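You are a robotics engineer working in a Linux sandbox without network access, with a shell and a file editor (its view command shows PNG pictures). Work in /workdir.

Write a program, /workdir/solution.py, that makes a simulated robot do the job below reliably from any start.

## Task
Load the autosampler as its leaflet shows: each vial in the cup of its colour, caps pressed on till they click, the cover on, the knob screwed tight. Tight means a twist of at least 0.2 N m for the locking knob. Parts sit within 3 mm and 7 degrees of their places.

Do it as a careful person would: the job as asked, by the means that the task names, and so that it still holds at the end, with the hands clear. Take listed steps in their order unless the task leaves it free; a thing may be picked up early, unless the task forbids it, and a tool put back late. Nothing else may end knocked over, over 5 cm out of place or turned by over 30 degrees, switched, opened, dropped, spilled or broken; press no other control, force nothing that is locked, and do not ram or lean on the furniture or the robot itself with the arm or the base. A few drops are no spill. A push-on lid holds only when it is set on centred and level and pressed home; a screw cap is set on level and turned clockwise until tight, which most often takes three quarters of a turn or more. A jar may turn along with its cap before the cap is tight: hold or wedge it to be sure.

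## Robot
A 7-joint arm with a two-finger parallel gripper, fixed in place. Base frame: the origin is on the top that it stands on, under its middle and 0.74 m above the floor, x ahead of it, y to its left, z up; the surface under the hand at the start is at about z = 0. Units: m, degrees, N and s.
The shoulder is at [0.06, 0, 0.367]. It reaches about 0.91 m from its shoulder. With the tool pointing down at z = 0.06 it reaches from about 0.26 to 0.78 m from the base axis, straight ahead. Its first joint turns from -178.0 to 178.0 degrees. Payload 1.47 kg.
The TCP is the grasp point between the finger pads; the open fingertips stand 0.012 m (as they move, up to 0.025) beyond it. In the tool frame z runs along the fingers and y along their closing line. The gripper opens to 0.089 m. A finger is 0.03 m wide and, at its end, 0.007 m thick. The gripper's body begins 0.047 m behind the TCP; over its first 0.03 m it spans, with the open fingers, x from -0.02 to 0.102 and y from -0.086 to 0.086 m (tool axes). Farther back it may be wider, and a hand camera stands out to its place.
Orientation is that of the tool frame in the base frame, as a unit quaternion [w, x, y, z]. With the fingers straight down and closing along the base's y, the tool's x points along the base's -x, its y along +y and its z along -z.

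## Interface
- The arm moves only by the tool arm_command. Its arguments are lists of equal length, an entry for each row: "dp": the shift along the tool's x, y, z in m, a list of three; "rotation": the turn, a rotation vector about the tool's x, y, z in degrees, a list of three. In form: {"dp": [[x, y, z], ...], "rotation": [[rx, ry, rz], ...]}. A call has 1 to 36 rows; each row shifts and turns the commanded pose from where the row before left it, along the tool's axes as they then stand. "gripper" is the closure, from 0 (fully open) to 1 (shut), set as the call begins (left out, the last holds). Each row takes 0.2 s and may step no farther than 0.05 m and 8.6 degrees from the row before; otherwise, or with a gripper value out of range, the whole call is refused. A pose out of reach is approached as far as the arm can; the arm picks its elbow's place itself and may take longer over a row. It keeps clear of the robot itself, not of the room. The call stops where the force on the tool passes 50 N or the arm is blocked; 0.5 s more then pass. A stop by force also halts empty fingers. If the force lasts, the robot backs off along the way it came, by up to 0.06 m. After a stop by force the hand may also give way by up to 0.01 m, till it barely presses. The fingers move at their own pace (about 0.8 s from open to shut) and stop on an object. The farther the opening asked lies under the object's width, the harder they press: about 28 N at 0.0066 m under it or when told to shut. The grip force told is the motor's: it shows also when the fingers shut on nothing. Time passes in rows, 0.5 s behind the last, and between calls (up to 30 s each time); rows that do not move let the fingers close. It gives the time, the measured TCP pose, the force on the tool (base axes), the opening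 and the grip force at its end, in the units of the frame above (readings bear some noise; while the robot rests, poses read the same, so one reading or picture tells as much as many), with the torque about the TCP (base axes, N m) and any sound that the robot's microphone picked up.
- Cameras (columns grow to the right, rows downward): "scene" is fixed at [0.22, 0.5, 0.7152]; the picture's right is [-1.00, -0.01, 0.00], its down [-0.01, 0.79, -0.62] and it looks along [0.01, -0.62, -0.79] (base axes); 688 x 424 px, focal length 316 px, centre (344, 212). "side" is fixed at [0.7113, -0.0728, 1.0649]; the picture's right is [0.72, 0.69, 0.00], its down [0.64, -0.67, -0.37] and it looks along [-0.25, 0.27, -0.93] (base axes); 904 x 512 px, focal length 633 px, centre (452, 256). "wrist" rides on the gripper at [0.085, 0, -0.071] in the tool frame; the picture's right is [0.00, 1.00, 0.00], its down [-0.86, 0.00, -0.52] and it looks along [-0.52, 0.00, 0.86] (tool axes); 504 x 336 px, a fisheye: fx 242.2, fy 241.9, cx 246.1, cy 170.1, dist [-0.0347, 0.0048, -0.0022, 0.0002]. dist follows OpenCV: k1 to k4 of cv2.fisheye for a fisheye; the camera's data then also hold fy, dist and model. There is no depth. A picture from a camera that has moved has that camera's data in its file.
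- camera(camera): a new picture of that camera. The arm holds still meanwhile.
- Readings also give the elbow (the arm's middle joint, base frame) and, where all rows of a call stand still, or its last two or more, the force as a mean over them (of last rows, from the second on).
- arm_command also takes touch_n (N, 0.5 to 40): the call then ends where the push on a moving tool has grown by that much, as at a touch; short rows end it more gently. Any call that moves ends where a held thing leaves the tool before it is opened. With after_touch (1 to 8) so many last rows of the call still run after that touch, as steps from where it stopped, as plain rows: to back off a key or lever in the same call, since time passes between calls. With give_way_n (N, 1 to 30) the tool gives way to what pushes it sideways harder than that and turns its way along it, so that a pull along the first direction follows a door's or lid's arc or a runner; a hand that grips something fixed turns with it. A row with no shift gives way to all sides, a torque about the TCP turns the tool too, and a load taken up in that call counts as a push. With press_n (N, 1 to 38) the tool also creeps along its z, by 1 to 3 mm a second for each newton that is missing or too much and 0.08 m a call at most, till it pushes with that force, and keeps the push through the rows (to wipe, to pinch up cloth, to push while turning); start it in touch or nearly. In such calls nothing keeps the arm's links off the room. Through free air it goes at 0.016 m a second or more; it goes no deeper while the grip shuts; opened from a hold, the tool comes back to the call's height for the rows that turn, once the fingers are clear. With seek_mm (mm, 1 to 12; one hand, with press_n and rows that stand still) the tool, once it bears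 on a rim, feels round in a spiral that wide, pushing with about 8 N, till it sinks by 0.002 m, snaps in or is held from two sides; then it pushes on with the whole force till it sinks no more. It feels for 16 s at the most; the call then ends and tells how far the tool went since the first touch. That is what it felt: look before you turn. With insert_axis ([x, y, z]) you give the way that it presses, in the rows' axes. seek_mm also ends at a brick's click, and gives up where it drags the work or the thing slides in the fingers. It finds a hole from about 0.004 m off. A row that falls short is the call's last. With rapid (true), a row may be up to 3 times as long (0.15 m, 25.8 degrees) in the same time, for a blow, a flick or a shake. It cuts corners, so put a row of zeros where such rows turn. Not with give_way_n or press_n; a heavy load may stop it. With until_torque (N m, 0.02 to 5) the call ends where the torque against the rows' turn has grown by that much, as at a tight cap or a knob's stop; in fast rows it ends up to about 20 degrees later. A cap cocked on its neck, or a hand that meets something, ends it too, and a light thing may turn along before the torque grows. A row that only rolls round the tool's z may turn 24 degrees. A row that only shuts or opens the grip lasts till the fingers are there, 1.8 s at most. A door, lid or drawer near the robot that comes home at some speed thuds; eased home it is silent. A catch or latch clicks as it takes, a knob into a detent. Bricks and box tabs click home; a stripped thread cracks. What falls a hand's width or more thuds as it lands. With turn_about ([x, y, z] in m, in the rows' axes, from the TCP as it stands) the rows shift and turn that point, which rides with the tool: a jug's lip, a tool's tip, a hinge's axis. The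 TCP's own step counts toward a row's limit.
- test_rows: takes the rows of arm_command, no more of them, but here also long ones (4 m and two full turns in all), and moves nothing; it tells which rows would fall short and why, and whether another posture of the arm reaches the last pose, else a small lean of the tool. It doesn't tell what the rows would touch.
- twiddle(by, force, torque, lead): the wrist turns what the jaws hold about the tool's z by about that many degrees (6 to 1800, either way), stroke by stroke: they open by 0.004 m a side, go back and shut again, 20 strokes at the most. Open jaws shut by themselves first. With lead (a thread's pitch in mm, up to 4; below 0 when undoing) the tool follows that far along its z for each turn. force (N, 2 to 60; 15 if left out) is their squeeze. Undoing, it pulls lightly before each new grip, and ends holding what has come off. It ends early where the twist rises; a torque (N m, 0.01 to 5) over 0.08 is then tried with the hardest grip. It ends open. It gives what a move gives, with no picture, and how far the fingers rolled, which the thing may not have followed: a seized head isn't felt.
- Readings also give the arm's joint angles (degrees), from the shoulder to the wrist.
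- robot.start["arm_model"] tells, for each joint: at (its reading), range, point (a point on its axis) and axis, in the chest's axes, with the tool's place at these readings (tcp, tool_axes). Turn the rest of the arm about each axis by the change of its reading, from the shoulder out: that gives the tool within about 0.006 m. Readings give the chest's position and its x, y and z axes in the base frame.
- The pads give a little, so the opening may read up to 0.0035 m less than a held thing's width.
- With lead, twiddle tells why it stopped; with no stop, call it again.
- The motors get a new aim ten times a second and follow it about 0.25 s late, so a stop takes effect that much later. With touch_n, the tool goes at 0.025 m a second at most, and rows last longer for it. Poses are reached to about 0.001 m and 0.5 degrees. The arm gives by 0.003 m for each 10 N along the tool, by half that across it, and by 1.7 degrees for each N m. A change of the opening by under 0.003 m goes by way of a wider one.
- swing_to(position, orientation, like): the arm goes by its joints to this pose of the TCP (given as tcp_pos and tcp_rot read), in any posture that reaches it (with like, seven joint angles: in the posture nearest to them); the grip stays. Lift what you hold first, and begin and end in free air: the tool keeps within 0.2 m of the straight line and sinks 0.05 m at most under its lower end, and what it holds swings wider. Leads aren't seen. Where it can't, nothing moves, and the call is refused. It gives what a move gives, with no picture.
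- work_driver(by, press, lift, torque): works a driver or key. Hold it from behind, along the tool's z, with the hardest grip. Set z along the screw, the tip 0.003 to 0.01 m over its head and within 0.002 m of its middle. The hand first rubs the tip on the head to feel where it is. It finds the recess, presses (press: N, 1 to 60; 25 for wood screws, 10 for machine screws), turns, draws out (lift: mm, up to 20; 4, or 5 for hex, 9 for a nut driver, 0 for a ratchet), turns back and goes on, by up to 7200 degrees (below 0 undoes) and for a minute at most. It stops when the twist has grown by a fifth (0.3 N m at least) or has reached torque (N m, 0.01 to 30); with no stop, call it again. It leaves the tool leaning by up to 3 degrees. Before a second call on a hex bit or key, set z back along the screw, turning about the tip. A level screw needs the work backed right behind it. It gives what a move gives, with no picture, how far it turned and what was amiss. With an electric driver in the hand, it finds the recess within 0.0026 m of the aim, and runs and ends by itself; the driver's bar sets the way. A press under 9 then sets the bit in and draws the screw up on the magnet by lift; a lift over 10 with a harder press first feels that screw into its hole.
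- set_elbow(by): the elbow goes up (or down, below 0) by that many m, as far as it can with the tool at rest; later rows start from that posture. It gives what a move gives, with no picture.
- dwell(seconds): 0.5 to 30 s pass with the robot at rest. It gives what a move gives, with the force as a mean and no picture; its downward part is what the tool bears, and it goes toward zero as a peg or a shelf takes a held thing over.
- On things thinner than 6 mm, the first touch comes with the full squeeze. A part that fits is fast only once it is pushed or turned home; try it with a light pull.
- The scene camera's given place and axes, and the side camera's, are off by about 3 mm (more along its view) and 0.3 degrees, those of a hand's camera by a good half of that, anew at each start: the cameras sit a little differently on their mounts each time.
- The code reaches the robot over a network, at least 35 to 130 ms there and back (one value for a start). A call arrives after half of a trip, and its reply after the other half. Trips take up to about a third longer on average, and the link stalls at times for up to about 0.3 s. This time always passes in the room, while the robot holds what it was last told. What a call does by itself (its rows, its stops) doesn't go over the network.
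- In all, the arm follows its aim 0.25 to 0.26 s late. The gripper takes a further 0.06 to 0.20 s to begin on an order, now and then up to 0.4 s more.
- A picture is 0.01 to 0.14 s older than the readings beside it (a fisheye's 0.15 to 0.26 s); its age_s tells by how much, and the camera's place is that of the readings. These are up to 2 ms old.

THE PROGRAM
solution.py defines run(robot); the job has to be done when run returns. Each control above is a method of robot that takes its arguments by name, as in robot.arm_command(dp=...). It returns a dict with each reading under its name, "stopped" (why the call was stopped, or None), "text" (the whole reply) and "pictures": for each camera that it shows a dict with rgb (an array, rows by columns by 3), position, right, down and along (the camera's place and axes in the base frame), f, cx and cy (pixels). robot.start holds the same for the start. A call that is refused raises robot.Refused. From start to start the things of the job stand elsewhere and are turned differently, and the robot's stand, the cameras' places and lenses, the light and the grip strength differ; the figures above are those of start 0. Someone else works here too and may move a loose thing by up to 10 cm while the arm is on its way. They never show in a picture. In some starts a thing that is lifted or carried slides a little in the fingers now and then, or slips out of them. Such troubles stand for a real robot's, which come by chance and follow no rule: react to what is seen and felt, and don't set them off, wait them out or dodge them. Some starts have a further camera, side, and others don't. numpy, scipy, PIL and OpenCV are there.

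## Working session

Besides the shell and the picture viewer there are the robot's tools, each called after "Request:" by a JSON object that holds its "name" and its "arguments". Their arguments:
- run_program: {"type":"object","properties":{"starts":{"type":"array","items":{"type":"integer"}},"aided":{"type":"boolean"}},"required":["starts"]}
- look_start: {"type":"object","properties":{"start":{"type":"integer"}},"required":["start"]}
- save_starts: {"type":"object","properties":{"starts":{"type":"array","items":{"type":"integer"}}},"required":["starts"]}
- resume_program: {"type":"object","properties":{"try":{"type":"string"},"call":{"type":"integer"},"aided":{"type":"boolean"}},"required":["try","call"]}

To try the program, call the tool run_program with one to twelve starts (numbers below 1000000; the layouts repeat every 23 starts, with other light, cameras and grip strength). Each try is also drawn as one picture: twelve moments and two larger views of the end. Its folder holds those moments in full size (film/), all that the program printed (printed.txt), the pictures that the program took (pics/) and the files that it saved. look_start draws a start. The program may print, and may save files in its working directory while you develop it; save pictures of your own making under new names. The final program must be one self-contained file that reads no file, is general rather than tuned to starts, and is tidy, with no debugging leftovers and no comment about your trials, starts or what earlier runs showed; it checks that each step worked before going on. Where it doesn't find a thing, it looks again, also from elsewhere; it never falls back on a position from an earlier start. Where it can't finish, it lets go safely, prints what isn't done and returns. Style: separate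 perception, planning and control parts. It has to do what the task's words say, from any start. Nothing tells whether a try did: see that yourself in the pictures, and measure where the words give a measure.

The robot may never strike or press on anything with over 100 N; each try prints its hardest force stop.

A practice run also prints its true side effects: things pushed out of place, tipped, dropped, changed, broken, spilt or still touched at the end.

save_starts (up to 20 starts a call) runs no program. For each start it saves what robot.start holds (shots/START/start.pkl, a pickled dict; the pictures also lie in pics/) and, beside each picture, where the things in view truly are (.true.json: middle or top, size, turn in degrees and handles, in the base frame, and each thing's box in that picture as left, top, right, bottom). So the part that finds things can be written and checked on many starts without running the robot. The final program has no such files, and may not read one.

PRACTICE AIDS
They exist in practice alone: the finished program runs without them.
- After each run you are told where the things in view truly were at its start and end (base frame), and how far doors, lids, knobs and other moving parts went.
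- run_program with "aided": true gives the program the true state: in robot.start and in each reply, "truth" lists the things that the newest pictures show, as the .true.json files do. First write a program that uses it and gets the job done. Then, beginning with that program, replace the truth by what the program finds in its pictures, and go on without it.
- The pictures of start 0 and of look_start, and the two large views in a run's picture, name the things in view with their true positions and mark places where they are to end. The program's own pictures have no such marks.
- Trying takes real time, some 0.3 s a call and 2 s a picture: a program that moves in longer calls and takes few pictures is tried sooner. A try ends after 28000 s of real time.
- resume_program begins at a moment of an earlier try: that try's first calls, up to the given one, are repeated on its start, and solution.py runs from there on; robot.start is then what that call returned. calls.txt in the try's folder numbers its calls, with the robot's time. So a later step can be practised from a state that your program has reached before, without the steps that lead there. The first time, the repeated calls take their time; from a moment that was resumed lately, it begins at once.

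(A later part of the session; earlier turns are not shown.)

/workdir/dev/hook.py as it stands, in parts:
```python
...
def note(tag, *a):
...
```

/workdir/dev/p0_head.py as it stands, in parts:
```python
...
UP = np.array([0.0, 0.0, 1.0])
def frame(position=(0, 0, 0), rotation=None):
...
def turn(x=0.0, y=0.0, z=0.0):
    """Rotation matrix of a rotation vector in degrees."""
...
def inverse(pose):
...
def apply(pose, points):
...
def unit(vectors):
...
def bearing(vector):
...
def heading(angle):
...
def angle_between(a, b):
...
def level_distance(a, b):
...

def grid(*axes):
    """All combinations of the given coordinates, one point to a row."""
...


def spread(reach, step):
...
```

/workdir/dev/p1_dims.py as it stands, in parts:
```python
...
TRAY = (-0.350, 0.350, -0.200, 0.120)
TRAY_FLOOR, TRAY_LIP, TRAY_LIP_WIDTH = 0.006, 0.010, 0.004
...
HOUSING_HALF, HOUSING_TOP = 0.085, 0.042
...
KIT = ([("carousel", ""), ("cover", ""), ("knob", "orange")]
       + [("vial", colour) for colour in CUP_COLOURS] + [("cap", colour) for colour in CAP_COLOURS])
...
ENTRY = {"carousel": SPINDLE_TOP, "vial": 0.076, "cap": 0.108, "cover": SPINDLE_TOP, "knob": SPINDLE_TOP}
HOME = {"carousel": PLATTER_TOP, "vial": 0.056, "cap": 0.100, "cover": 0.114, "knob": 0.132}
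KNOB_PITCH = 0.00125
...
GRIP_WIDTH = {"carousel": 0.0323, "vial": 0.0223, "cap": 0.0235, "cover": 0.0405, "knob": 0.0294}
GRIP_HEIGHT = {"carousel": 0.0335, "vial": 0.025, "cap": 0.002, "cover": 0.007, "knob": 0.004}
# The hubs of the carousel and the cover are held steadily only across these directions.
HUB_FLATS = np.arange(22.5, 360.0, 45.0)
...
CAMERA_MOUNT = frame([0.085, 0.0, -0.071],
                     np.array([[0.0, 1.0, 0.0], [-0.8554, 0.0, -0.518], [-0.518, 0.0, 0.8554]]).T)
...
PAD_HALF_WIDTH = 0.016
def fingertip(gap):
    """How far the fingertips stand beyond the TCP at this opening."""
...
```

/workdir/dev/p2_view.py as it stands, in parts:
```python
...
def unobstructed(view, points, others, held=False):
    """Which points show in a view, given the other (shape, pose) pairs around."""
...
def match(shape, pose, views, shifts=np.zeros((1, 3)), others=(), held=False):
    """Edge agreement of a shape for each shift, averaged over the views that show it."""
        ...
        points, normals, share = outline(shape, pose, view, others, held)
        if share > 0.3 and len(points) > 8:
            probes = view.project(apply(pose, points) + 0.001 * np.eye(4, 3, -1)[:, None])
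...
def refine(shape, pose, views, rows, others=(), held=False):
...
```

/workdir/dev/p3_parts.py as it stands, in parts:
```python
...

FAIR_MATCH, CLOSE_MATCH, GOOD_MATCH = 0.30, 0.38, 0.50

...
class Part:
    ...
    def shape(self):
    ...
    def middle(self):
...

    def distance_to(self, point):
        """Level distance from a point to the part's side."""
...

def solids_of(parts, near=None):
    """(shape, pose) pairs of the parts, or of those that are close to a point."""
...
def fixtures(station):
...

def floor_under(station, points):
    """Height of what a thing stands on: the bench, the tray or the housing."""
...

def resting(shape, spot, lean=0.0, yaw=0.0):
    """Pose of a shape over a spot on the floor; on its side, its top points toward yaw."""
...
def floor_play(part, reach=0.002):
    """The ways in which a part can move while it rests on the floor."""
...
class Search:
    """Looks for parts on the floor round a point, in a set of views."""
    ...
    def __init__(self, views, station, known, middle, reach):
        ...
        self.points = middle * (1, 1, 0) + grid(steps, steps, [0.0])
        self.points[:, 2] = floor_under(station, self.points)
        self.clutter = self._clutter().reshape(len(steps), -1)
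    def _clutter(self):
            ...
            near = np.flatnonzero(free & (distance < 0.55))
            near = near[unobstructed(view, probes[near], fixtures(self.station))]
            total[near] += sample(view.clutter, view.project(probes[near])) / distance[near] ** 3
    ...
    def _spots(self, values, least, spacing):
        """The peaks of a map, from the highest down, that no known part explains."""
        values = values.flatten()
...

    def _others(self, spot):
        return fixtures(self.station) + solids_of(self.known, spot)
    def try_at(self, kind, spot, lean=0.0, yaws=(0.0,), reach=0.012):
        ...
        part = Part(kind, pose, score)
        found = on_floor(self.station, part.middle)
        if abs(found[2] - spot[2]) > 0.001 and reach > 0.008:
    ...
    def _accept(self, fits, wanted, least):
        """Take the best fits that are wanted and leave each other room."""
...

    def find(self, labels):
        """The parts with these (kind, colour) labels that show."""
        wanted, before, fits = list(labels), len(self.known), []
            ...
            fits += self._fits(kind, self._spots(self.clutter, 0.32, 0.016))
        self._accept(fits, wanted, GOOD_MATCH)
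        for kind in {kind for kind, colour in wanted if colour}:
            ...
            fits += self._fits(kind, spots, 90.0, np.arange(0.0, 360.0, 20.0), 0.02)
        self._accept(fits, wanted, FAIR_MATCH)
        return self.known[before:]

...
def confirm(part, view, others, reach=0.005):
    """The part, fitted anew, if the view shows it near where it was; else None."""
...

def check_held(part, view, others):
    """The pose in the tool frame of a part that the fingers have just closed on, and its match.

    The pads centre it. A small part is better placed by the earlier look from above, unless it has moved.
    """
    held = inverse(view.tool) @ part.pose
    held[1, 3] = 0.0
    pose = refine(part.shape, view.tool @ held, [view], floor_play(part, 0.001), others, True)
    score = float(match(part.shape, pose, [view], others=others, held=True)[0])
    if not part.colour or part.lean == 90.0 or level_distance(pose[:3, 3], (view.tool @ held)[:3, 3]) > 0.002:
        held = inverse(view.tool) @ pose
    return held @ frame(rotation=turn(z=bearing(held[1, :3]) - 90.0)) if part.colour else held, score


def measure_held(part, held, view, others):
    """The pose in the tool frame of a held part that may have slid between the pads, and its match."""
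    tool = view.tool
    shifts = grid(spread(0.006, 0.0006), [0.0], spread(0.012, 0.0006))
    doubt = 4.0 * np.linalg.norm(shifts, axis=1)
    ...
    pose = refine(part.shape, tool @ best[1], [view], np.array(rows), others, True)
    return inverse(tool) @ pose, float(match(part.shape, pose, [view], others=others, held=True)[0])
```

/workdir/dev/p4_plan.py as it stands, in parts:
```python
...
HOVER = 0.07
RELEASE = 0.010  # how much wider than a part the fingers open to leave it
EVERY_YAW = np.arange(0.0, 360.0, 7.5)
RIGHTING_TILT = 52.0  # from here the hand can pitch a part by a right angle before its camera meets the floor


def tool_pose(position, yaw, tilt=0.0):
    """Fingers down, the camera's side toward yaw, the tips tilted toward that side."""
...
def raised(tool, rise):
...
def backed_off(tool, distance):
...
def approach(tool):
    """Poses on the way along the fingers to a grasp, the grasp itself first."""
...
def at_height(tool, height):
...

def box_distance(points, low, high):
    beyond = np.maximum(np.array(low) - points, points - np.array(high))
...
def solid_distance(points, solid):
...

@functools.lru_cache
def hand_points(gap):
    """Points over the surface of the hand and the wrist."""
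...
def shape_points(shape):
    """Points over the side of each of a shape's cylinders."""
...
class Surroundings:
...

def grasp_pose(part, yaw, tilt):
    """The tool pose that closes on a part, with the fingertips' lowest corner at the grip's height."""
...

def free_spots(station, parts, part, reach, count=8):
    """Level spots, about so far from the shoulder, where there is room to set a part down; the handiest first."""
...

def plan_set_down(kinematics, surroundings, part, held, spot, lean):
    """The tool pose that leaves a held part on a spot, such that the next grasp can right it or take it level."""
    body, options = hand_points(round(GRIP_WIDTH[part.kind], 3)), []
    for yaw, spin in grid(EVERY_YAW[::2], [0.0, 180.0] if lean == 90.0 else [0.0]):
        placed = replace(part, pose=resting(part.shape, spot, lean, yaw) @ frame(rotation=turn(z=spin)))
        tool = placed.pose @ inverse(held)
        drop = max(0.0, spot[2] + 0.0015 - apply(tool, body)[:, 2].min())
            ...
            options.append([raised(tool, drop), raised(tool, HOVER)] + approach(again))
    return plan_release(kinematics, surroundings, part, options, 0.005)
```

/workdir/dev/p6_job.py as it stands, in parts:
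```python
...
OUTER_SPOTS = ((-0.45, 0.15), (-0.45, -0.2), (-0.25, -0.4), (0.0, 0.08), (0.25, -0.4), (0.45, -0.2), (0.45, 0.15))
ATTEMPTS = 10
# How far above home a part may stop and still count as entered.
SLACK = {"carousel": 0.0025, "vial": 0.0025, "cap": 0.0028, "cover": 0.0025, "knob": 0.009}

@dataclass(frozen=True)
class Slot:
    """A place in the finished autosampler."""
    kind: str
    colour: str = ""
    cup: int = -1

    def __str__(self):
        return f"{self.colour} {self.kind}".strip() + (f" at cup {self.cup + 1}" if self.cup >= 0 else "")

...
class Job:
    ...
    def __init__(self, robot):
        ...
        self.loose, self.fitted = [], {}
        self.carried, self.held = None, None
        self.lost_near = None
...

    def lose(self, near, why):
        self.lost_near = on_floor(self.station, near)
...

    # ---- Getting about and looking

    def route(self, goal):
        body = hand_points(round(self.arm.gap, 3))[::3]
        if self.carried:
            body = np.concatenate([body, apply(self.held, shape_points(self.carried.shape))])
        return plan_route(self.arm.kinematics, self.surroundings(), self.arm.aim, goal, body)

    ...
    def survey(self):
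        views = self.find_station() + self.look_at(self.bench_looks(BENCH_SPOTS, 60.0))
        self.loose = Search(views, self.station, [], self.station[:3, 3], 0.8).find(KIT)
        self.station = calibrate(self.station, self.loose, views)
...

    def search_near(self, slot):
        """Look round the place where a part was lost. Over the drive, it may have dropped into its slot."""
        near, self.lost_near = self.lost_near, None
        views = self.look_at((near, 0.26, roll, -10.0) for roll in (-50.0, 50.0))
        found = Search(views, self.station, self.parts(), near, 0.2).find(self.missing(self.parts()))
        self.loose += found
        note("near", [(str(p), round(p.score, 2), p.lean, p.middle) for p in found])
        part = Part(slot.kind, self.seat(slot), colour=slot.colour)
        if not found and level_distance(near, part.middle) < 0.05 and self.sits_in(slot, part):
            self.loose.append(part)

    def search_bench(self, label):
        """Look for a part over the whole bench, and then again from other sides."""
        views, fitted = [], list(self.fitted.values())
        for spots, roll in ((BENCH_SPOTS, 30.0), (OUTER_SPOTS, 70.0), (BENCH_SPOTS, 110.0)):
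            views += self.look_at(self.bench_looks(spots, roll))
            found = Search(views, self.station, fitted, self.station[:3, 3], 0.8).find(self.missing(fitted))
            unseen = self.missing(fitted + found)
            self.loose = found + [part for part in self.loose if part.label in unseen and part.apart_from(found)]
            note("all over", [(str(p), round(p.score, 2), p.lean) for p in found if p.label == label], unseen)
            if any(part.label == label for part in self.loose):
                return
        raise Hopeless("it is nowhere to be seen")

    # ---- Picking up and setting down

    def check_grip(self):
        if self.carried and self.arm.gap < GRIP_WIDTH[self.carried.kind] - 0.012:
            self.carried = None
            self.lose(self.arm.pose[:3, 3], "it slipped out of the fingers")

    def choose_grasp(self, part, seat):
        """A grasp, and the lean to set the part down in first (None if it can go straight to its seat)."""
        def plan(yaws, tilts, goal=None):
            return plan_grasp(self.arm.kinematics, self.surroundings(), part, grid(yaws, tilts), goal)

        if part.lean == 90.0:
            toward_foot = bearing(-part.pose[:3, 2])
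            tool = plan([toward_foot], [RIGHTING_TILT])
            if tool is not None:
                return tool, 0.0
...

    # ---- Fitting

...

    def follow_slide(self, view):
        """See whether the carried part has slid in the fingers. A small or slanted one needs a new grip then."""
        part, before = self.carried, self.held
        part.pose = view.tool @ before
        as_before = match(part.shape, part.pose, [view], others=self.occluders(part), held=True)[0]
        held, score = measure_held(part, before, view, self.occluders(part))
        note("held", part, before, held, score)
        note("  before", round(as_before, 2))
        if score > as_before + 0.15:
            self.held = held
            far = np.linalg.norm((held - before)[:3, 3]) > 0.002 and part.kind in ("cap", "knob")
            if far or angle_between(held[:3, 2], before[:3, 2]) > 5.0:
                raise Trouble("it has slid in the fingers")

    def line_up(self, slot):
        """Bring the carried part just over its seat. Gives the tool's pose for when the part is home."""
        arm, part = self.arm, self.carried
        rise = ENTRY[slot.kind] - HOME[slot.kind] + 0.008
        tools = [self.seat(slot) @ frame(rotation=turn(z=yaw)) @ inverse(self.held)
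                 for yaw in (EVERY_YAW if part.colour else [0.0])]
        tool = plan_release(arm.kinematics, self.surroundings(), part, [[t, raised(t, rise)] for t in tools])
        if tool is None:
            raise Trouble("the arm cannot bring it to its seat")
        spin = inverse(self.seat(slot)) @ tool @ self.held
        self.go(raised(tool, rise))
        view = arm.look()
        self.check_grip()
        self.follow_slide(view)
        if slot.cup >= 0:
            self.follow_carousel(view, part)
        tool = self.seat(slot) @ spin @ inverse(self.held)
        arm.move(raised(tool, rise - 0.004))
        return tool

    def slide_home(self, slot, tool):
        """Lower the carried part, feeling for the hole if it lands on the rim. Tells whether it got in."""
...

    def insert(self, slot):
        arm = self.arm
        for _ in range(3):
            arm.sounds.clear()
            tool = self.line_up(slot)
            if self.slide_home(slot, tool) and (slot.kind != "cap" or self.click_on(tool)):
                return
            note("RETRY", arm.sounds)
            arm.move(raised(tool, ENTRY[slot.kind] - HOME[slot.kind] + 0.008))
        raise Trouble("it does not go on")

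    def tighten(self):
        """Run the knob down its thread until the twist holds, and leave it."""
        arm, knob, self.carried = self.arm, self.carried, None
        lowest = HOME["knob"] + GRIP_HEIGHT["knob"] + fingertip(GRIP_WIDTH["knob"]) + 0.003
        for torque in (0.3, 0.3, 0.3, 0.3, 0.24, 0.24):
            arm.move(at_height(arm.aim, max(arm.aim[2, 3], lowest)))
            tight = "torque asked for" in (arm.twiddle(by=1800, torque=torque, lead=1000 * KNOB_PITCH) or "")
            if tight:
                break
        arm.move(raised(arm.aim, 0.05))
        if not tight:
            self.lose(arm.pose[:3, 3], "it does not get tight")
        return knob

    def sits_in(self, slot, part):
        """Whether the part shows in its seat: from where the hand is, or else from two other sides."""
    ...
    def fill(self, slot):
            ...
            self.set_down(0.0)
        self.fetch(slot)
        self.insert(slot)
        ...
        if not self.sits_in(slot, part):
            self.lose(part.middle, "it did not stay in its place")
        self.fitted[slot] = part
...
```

```bash
cd /workdir; mkdir -p old/dev_025; cp dev/p*.py old/dev_025/; python3 - <<'E'
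def rep(a,b):
    global s
    assert s.count(a)==1,(s.count(a),a)
    s=s.replace(a,b)
def cut(a,b):
    global s
    i=s.index(a); j=s.index(b,i); t=s[i:j]; s=s[:i]+s[j:]; return t
def put(a,b,t):
    global s
    i=s.index(a); j=s.index(b,i); s=s[:i]+t+s[j:]

s=open('dev/p4_plan.py').read()
dist=cut('def box_distance','@functools.lru_cache')
put('def grasp_pose','def free_spots','''def grip_width(part, tool):
    """How wide a part is between the pads: across it, or from end to end."""
    return part.shape.height if abs(part.pose[:3, 2] @ tool[:3, 1]) > 0.7 else GRIP_WIDTH[part.kind]


def grasp_pose(part, yaw, tilt, inset=None, lift=0.0):
    """The tool pose that closes on a part.

    The fingertips' lowest corner stands at the grip's height plus a lift, and an inset beyond the part's middle.
    """
    if inset is None:
        insets = (0.016, 0.008, 0.0035, 0.002) if part.colour else (0.016, 0.013, 0.006, 0.004)
        inset = np.interp(abs(tilt), (0.0, 7.5, 27.0, RIGHTING_TILT), insets)
    side = 1.0 if tilt >= 0.0 else -1.0
    rise = part.shape.radius if part.lean == 90.0 else part.shape.height / 2
    height = lift + (GRIP_HEIGHT[part.kind] if part.lean == 0.0 else LOWEST_GRIP)
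    tool = tool_pose(part.middle + (height - rise) * UP - side * inset * heading(yaw), yaw, tilt)
    return tool @ frame([side * PAD_HALF_WIDTH, 0.0, -fingertip(grip_width(part, tool))])


def plain_grasps(part, yaws, tilts):
    """(cost, tool pose) pairs; an upright hand is the cheapest."""
    return [(1.5 * abs(tilt) + 70.0 * (tilt != 0.0), grasp_pose(part, yaw, tilt)) for yaw, tilt in grid(yaws, tilts)]


def edge_grasps(part, yaws):
    """(cost, tool pose) pairs that use only an edge of the pads, for a part that lies close to something."""
    widest = part.shape.radius + 0.001 if part.lean == 90.0 else part.shape.solids[0][4]
    grasps = []
    for yaw, tilt, inset, lift in grid(yaws, EVERY_TILT, (0.003, 0.010, 0.016, 0.022, 0.028), (0.0, 0.004)):
        bite = widest - LOWEST_GRIP - lift - inset * np.tan(np.radians(abs(tilt)))
        if bite > 0.0025 and inset < 0.029 * np.cos(np.radians(tilt)):
            grasps.append((abs(tilt) + 2e4 * max(0.0, 0.008 - bite), grasp_pose(part, yaw, tilt, inset, lift)))
    return grasps


def grasp_choices(part):
    """Lists of grasps, the handiest first, each with the lean that the part is then to be set down in.

    None stands for straight to its seat. One that is upside down is righted by way of its side.
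    """
    yaws, near_yaws = EVERY_YAW, EVERY_YAW
    if part.lean == 90.0:
        yaws = bearing(-part.pose[:3, 2]) + np.arange(0.0, 360.0, 90.0)
        near_yaws = grid(yaws, spread(15.0, 7.5)).sum(1)
        yield plain_grasps(part, yaws[:1], [RIGHTING_TILT]), 0.0
    elif part.lean == 180.0:
        yield plain_grasps(part, yaws, [RIGHTING_TILT]), 90.0
    elif part.colour:
        yield plain_grasps(part, yaws, [0.0]), None
    else:
        yield plain_grasps(part, bearing(part.pose[:3, 0]) + HUB_FLATS, spread(30.0, 7.5)), None
    yield plain_grasps(part, yaws, EVERY_TILT), part.lean
    yield edge_grasps(part, near_yaws), part.lean


def best_gap(surroundings, tool, part):
    """The opening that keeps the fingers clearest on their way down, and its clearance."""
    width = grip_width(part, tool)
    if not surroundings.floor_is_clear(apply(tool, hand_points(round(width, 3)))):
        return width, -1.0
    gaps = width + np.array([0.017, 0.011, 0.007])
    clearances = [surroundings.hand_clearance(approach(tool), gap) for gap in gaps]
    return gaps[np.argmax(clearances)], max(clearances)


def plan_grasp(kinematics, surroundings, part, seat):
    """A grasp and its lean, as in grasp_choices; None if there is none.

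    The carousel and the cover are not turned in the hand, so their grasp has to reach the seat as well.
    """
    def judge(tools):
        cost = crowding(best_gap(surroundings, tools[0], part)[1])
        return cost + (crowding(surroundings.hand_clearance(tools[2:], 0.05), 0.003) if tools[2:] else 0.0)

    for grasps, lean in grasp_choices(part):
        options = [(cost, [tool, backed_off(tool, HOVER)]) for cost, tool in grasps]
        if lean is None and not part.colour:
            for _, tools in options:
                home = seat @ inverse(part.pose) @ tools[0]
                tools += [home, raised(home, ENTRY[part.kind] - HOME[part.kind] + 0.03)]
        found = best_pose(kinematics, options, judge)
        if found:
            return found[0], lean
    return None


def plan_release(kinematics, surroundings, width, options, least=0.002):
    """The best of some lists of tool poses to let go of a part, which is done in the first pose."""
    found = best_pose(kinematics, [(0.0, tools) for tools in options], lambda tools: crowding(
        surroundings.hand_clearance(tools, width + RELEASE), least))
    return found and found[0]


''')
rep('''def plan_set_down(kinematics, surroundings, part, held, spot, lean):''','''def plan_set_down(kinematics, surroundings, grip, spot, lean):''')
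rep('''    body, options = hand_points(round(GRIP_WIDTH[part.kind], 3)), []
''','''    part, body, options = grip.part, hand_points(round(grip.width, 3)), []
''')
rep('tool = placed.pose @ inverse(held)','tool = placed.pose @ inverse(grip.held)')
rep('return plan_release(kinematics, surroundings, part, options, 0.005)','return plan_release(kinematics, surroundings, grip.width, options, 0.005)')
rep('RIGHTING_TILT = 52.0','EVERY_TILT = spread(45.0, 7.5)\nRIGHTING_TILT = 52.0')
rep('''def tool_pose(position''','''@dataclass
class Grip:
    """A part in the fingers: its pose in the tool frame, and its width between the pads."""
    part: Part
    held: np.ndarray
    width: float


def tool_pose(position''')
open('dev/p4_plan.py','w').write(s)

s=open('dev/p0_head.py').read()
rep('def grid(*axes):',dist+'def grid(*axes):')
open('dev/p0_head.py','w').write(s)

s=open('dev/p1_dims.py').read()
rep('GRIP_HEIGHT = {"carousel": 0.0335, "vial": 0.025, "cap": 0.002,','LOWEST_GRIP = 0.002\nGRIP_HEIGHT = {"carousel": 0.0335, "vial": 0.025, "cap": LOWEST_GRIP,')
open('dev/p1_dims.py','w').write(s)

s=open('dev/p2_view.py').read()
rep('if share > 0.3 and len(points) > 8:','if share > (0.12 if held else 0.3) and len(points) > 8:')
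open('dev/p2_view.py','w').write(s)

s=open('dev/p3_parts.py').read()
rep('FAIR_MATCH, CLOSE_MATCH, GOOD_MATCH = 0.30, 0.38, 0.50','FAIR_MATCH, CLOSE_MATCH, GOOD_MATCH, SURE_MATCH = 0.30, 0.38, 0.50, 0.80')
put('    def distance_to(self, point):','def solids_of','''    def distance_to(self, points):
        local = apply(inverse(self.pose), points)
        return np.min([solid_distance(local, solid) for solid in self.shape.solids], 0)

    def apart_from(self, others):
        return all(min(other.distance_to(self.middle), self.distance_to(other.middle)) > 0.004 for other in others)


''')
put('def floor_under','def resting','''def floor_under(station, points, parts=()):
    """Height of what a thing stands on: the bench, the tray, the housing, or the plate of one of the parts."""
    x, y, _ = apply(inverse(station), points).T
    on_tray = (x > TRAY[0]) & (x < TRAY[1]) & (y > TRAY[2]) & (y < TRAY[3])
    floor = np.select([np.maximum(abs(x), abs(y)) < HOUSING_HALF, on_tray], [HOUSING_TOP, TRAY_FLOOR], 0.0)
    for part in parts:
        if not part.colour:
            _, _, radius, _, top = part.shape.solids[1]
            over = np.linalg.norm((points - part.middle)[..., :2], axis=-1) < radius
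            floor = np.where(over, part.pose[2, 3] + top, floor)
    return floor


def on_floor(station, point, parts=()):
    return np.array([point[0], point[1], float(floor_under(station, point, parts))])


''')
rep('self.points[:, 2] = floor_under(station, self.points)','self.points[:, 2] = floor_under(station, self.points, known)')
rep('near = near[unobstructed(view, probes[near], fixtures(self.station))]','near = near[unobstructed(view, probes[near], fixtures(self.station) + solids_of(self.known))]')
put('        """The peaks of a map, from','    def _others','''        """The peaks of a map, from the highest down, beside the known parts."""
        left = np.flatnonzero(values > least)
        left = left[np.argsort(-values.flat[left])]
        for part in self.known:
            left = left[part.distance_to(self.points[left] + 0.02 * UP * (not part.colour)) > 0.006]
        while len(left):
            spot = self.points[left[0]]
            left = left[np.linalg.norm((self.points[left] - spot)[:, :2], axis=1) > spacing]
            yield spot

''')
rep('found = on_floor(self.station, part.middle)','found = on_floor(self.station, part.middle, self.known)')
rep('''    def find(self, labels):
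        """The parts with these (kind, colour) labels that show."""''','''    def find(self, labels, least, sure=SURE_MATCH):
        """The parts with these (kind, colour) labels that show. Unless a match is sure, lying poses are tried too."""''')
rep('self._accept(fits, wanted, GOOD_MATCH)','self._accept(fits, wanted, sure)')
rep('''        self._accept(fits, wanted, FAIR_MATCH)
        return self.known''','''        self._accept(fits, wanted, least)
        return self.known''')
put('def check_held','def measure_held','''def check_held(part, view, others):
    """The pose in the tool frame of a part that the fingers have just closed on, and its match.

    The pads centre it. A small part is better placed by the earlier look from above, unless it has moved.
    """
    held = inverse(view.tool) @ part.pose
    held[1, 3] -= apply(inverse(view.tool), part.middle)[1]
    pose = refine(part.shape, view.tool @ held, [view], floor_play(part, 0.001), others, True)
    score = float(match(part.shape, pose, [view], others=others, held=True)[0])
    if not part.colour or part.lean == 90.0:
        return inverse(view.tool) @ pose, score
    if level_distance(pose[:3, 3], (view.tool @ held)[:3, 3]) > 0.002:
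        held = inverse(view.tool) @ pose
    return held @ frame(rotation=turn(z=bearing(held[1, :3]) - 90.0)), score


''')
rep('''    """The pose in the tool frame of a held part that may have slid between the pads, and its match."""
    tool = view.tool
''','''    """The pose in the tool frame of a held part: as before, unless the view tells that it has slid."""
    tool = view.tool
''')
rep('''    return inverse(tool) @ pose, float(match(part.shape, pose, [view], others=others, held=True)[0])
''','''    now, before = (match(part.shape, own, [view], others=others, held=True)[0] for own in (pose, tool @ held))
    note("held", part, held, inverse(tool) @ pose, now)
    note("  before", round(before, 2))
    return inverse(tool) @ pose if now > before + 0.15 else held


def seen_shift(part, before, after):
    """How far a held part's middle has gone across the line of sight; along it, one picture tells little."""
    start, end = (apply(held, part.shape.height / 2 * UP) for held in (before, after))
    return float(np.linalg.norm(np.cross(end - start, unit(start - CAMERA_MOUNT[:3, 3]))))
''')
open('dev/p3_parts.py','w').write(s)

s=open('dev/p6_job.py').read()
rep('self.carried, self.held = None, None','self.grip = None')
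put('    def lose(','    # ---- Getting about','''    def lose(self, part, why):
        """Forget where a part is, so that it is looked for anew."""
        self.loose = [other for other in self.loose if other is not part]
        self.grip, self.lost_near = None, on_floor(self.station, part.middle)
        raise Trouble(why)

''')
rep('''        if self.carried:
            body = np.concatenate([body, apply(self.held, shape_points(self.carried.shape))])''','''        if self.grip:
            body = np.concatenate([body, apply(self.grip.held, shape_points(self.grip.part.shape))])''')
rep('.find(KIT)','.find(KIT, FAIR_MATCH, GOOD_MATCH)')
put('    def search_near','    # ---- Fitting','''    def search_near(self, slot):
        """Look round the place where a part was lost. Over the drive, it may have dropped into its slot."""
        near, self.lost_near = self.lost_near, None
        views = self.look_at((near, 0.26, roll, tilt) for roll, tilt in NEAR_LOOKS)
        found = Search(views, self.station, self.parts(), near, 0.2).find(self.missing(self.parts()), GOOD_MATCH)
        self.loose += found
        note("near", [(str(p), round(p.score, 2), p.lean, p.middle) for p in found])
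        part = Part(slot.kind, self.seat(slot), colour=slot.colour)
        if not found and level_distance(near, part.middle) < 0.05 and self.sits_in(slot, part):
            self.loose.append(part)
        return views

    def search_bench(self, label, views):
        """Look for a part over the whole bench, and then again from other sides."""
        fitted = list(self.fitted.values())
        for spots, roll, least in BENCH_SEARCHES:
            views = views + self.look_at(self.bench_looks(spots, roll))
            found = Search(views, self.station, fitted, self.station[:3, 3], 0.8).find(self.missing(fitted), least)
            unseen = self.missing(fitted + found)
            self.loose = found + [part for part in self.loose if part.label in unseen and part.apart_from(found)]
            note("all over", [(str(p), round(p.score, 2), p.lean) for p in found if p.label == label], unseen)
            if any(part.label == label for part in self.loose):
                return
        raise Hopeless("it is nowhere to be seen")

    def find(self, slot):
        """The handiest loose part for a slot."""
        views = [] if self.lost_near is None else self.search_near(slot)
        if not any(part.label == slot.label for part in self.loose):
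            self.search_bench(slot.label, views)
        return min((part for part in self.loose if part.label == slot.label),
                   key=lambda part: level_distance(part.middle, self.station[:3, 3]))

    # ---- Picking up and setting down

    def check_grip(self):
        if self.grip and self.arm.gap < 0.005:
            self.grip.part.pose = self.arm.pose @ self.grip.held
            self.lose(self.grip.part, "it slipped out of the fingers")

    def hover_over(self, part, seat):
        """Stand open over a part that is seen from there. Gives a grasp and its lean, as plan_grasp does."""
        for _ in range(3):
            plan = plan_grasp(self.arm.kinematics, self.surroundings(), part, seat)
            if plan is None:
                self.lose(part, "the fingers cannot get at it")
            tool, lean = plan
            self.arm.set_gap(best_gap(self.surroundings(), tool, part)[0])
            self.go(backed_off(tool, HOVER))
            before, seen = part.pose, confirm(part, self.arm.look(), self.occluders(part))
            if seen is None:
                break
            note("hover", part, before, seen.pose, seen.score)
            part.pose = seen.pose
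            if np.linalg.norm(part.pose[:3, 3] - before[:3, 3]) < 0.003:
                return part.pose @ inverse(before) @ tool, lean
        self.lose(part, "it is not where it was")

    def pick(self, part, tool):
        """Close on a part. Tells whether it lies squarely between the pads."""
        arm, opening, width = self.arm, self.arm.gap, grip_width(part, tool)
        arm.move(backed_off(tool, HOVER - 0.025))
        arm.lower(tool, 4.0)
        if arm.is_at(tool, 0.004):
            if not arm.is_at(tool, 0.001):
                arm.lower(tool, 4.0)
            arm.set_gap(0.0)
        if not 0.009 < arm.gap < width + 0.004:
            arm.set_gap(opening)
            arm.move(backed_off(tool, HOVER))
            self.lose(part, "the fingers did not close on it")
        view = arm.look()
        held, score = check_held(part, view, self.occluders(part))
        note("picked", part, part.pose, view.tool @ held, score)
        self.loose.remove(part)
        self.grip = Grip(part, held, max(width, arm.gap))
        return score > CLOSE_MATCH and -0.003 < arm.gap - width < 0.0009

    def let_go(self):
        """Open, and rise clear of the part. Gives the part, with the pose it was left in."""
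        arm, grip, self.grip = self.arm, self.grip, None
        grip.part.pose = arm.pose @ grip.held
        arm.set_gap(grip.width + RELEASE)
        arm.move(raised(arm.aim, 0.045))
        return grip.part

    def set_down(self, lean=None):
        """Put the carried part on a free spot: standing, on its side or upside down; unless told, as it was."""
        arm, part = self.arm, self.grip.part
        lean = part.lean if lean is None else lean
        for spot in free_spots(self.station, self.parts(), part, 0.65 if lean else 0.47):
            tool = plan_set_down(arm.kinematics, self.surroundings(), self.grip, spot, lean)
            if tool is not None and self.route(raised(tool, 0.025)):
                break
        else:
            raise Hopeless("there is no room to set it down")
        self.go(raised(tool, 0.025))
        arm.lower(raised(tool, -0.003), 2.0, 0.002)
        self.check_grip()
        self.loose.append(self.let_go())
        yaw = bearing(part.pose[:3, 2 if lean == 90.0 else 0])
        part.pose = resting(part.shape, on_floor(self.station, part.middle), lean, yaw)

    def fetch(self, slot):
        """Get a part for a slot into the hand, first standing it up or moving it where that is needed."""
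        if self.grip:
            self.set_down()
        part = self.find(slot)
        for _ in range(ATTEMPTS):
            tool, lean = self.hover_over(part, self.seat(slot))
            if self.pick(part, tool) and lean is None:
                return
            self.set_down(lean)
        raise Trouble("it cannot be brought into a good grip")

''')
put('    def follow_slide','    def slide_home','''    def follow_slide(self, view):
        """See whether the carried part has slid in the fingers. A small or slanted one needs a new grip then."""
        grip, part = self.grip, self.grip.part
        held = measure_held(part, grip.held, view, self.occluders(part))
        if (abs(self.arm.gap - grip.width) > 0.003 or angle_between(held[:3, 2], grip.held[:3, 2]) > 7.0
                or part.colour and seen_shift(part, grip.held, held) > 0.0025):
            raise Trouble("it has slid in the fingers")
        if not part.colour:
            grip.held = held

    def line_up(self, slot):
        """Bring the carried part just over its seat. Gives the tool's pose for when the part is home."""
        arm, grip = self.arm, self.grip
        rise = ENTRY[slot.kind] - HOME[slot.kind] + 0.008
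        tools = [self.seat(slot) @ frame(rotation=turn(z=yaw)) @ inverse(grip.held)
                 for yaw in (EVERY_YAW if slot.colour else [0.0])]
        tool = plan_release(arm.kinematics, self.surroundings(), grip.width, [[t, raised(t, rise)] for t in tools])
        if tool is None:
            raise Trouble("the arm cannot bring it to its seat")
        spin = inverse(self.seat(slot)) @ tool @ grip.held
        self.go(raised(tool, rise))
        view = arm.look()
        self.check_grip()
        grip.part.pose = view.tool @ grip.held
        self.follow_slide(view)
        if slot.cup >= 0:
            self.follow_carousel(view, grip.part)
        tool = self.seat(slot) @ spin @ inverse(grip.held)
        arm.move(raised(tool, rise - 0.004))
        return tool

''')
put('    def insert(','    def sits_in','''    def insert(self, slot):
        arm, tool = self.arm, self.line_up(slot)
        arm.sounds.clear()
        if self.slide_home(slot, tool) and (slot.kind != "cap" or self.click_on(tool)):
            return
        arm.move(raised(tool, ENTRY[slot.kind] - HOME[slot.kind] + 0.004))
        if not arm.heard("snap"):
            raise Trouble("it does not go on")
        # The cap snapped on as the push eased, and has brought its vial up a little.
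        arm.lower(raised(tool, -0.003), 3.0, 0.001)

    def tighten(self):
        """Run the knob down its thread until the twist holds, and leave it."""
        arm, knob, self.grip = self.arm, self.grip.part, None
        lowest = HOME["knob"] + GRIP_HEIGHT["knob"] + fingertip(GRIP_WIDTH["knob"]) + 0.003
        for torque in (0.3, 0.3, 0.3, 0.3, 0.24, 0.24):
            arm.move(at_height(arm.aim, max(arm.aim[2, 3], lowest)))
            tight = "torque asked for" in (arm.twiddle(by=1800, torque=torque, lead=1000 * KNOB_PITCH) or "")
            if tight:
                break
        arm.move(raised(arm.aim, 0.05))
        if not tight:
            self.lose(knob, "it does not get tight")
        return knob

''')
rep('''        if self.carried:
            self.set_down(0.0)
        self.fetch(slot)''','''        self.fetch(slot)''')
rep('self.lose(part.middle, "it did not stay in its place")','self.lose(part, "it did not stay in its place")')
rep('''            if self.carried:
                self.set_down(self.carried.lean)''','''            if self.grip:
                self.set_down()''')
rep('''            if self.carried:
                self.arm.lower''','''            if self.grip:
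                self.arm.lower''')
rep('ATTEMPTS = 10\n','''# Searches for a lost part: looks as (roll, tilt) round its place, then (spots, roll, least match) over the bench.
NEAR_LOOKS = ((-60.0, -10.0), (0.0, -20.0), (60.0, -10.0))
BENCH_SEARCHES = ((BENCH_SPOTS, 30.0, GOOD_MATCH), (OUTER_SPOTS, 70.0, CLOSE_MATCH), (BENCH_SPOTS, 110.0, FAIR_MATCH))
ATTEMPTS = 10
''')
open('dev/p6_job.py','w').write(s)
E
grep -n "carried\b\|self.held" dev/p6_job.py; cat tmp/d1.py
```

```text
220:        """Put the carried part on a free spot: standing, on its side or upside down; unless told, as it was."""
257:        """See whether the carried part has slid in the fingers. A small or slanted one needs a new grip then."""
267:        """Bring the carried part just over its seat. Gives the tool's pose for when the part is home."""
288:        """Lower the carried part, feeling for the hole if it lands on the rim. Tells whether it got in."""
exec(open('/workdir/dev/devutil.py').read())
import multiprocessing as mp
cv2.setNumThreads(1)
NAME={'vial carousel':'carousel','carousel cover':'cover','snap cap':'cap'}
def one(i):
    V=load_run(f'data/s{i}'); t=time.time()
    st,sc=locate_station(rough_station(start_views(i)),V[:5]); M=inverse(V[0].given)@V[0].pose
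    for v in V: v.pose=v.given@M
    P=Search(V,st,[],apply(st,[0,-0.1,0]),0.7).find(KIT); t1=time.time()-t
    st=calibrate(st,P,V); M=inverse(V[0].given)@V[0].pose
    miss=list(KIT); [miss.remove(p.label) for p in P]
    T=truth(i); errs=[]; bad=[]
    for p in P:
        if p.kind=='knob': continue
        c=[x for x in T if NAME.get(x['name'],'vial')==p.kind]
        x=min(c,key=lambda x:level_distance(x['centre'],p.middle),default=None); d=level_distance(x['centre'],p.middle) if x else 1
        if d>0.03 and p.kind=='cap' and p.score>0.55: continue
        if d>0.003 or x['tilt']!=p.lean: bad.append((str(p),round(d,3),round(p.score,2),p.lean))
        else:
            errs.append(d)
            if p.kind=='vial' and (x['name']=='blank vial',x['name']=='standard vial')!=(p.colour=='white',p.colour=='brown'): bad.append(('COL',str(p)))
            if p.kind=='carousel': ye=wrap(bearing(p.pose[:2,0])-x['yaw'])
    e=inverse(true_station(i))@st
    print(i,'t %.0f %.0f'%(t1,time.time()-t),'st %.2f'%sc,np.round(e[:2,3]*1e3,1),round(bearing(e[:2,0]),1),'err %.1f'%(max(errs)*1e3),'cy %.1f'%locals().get('ye',99),'n',len(T),'min %.2f'%min(p.score for p in P),'miss',miss,'bad',bad,flush=True)
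    return i,(st,M,[(p.kind,p.pose,p.score,p.colour) for p in P])
ids=[int(a) for a in sys.argv[1:]] or range(23)
with mp.Pool(2) as pool: R=dict(pool.map(one,ids,1))
if len(R)==23: pickle.dump(R,open('tmp/scene.pkl','wb'))
```

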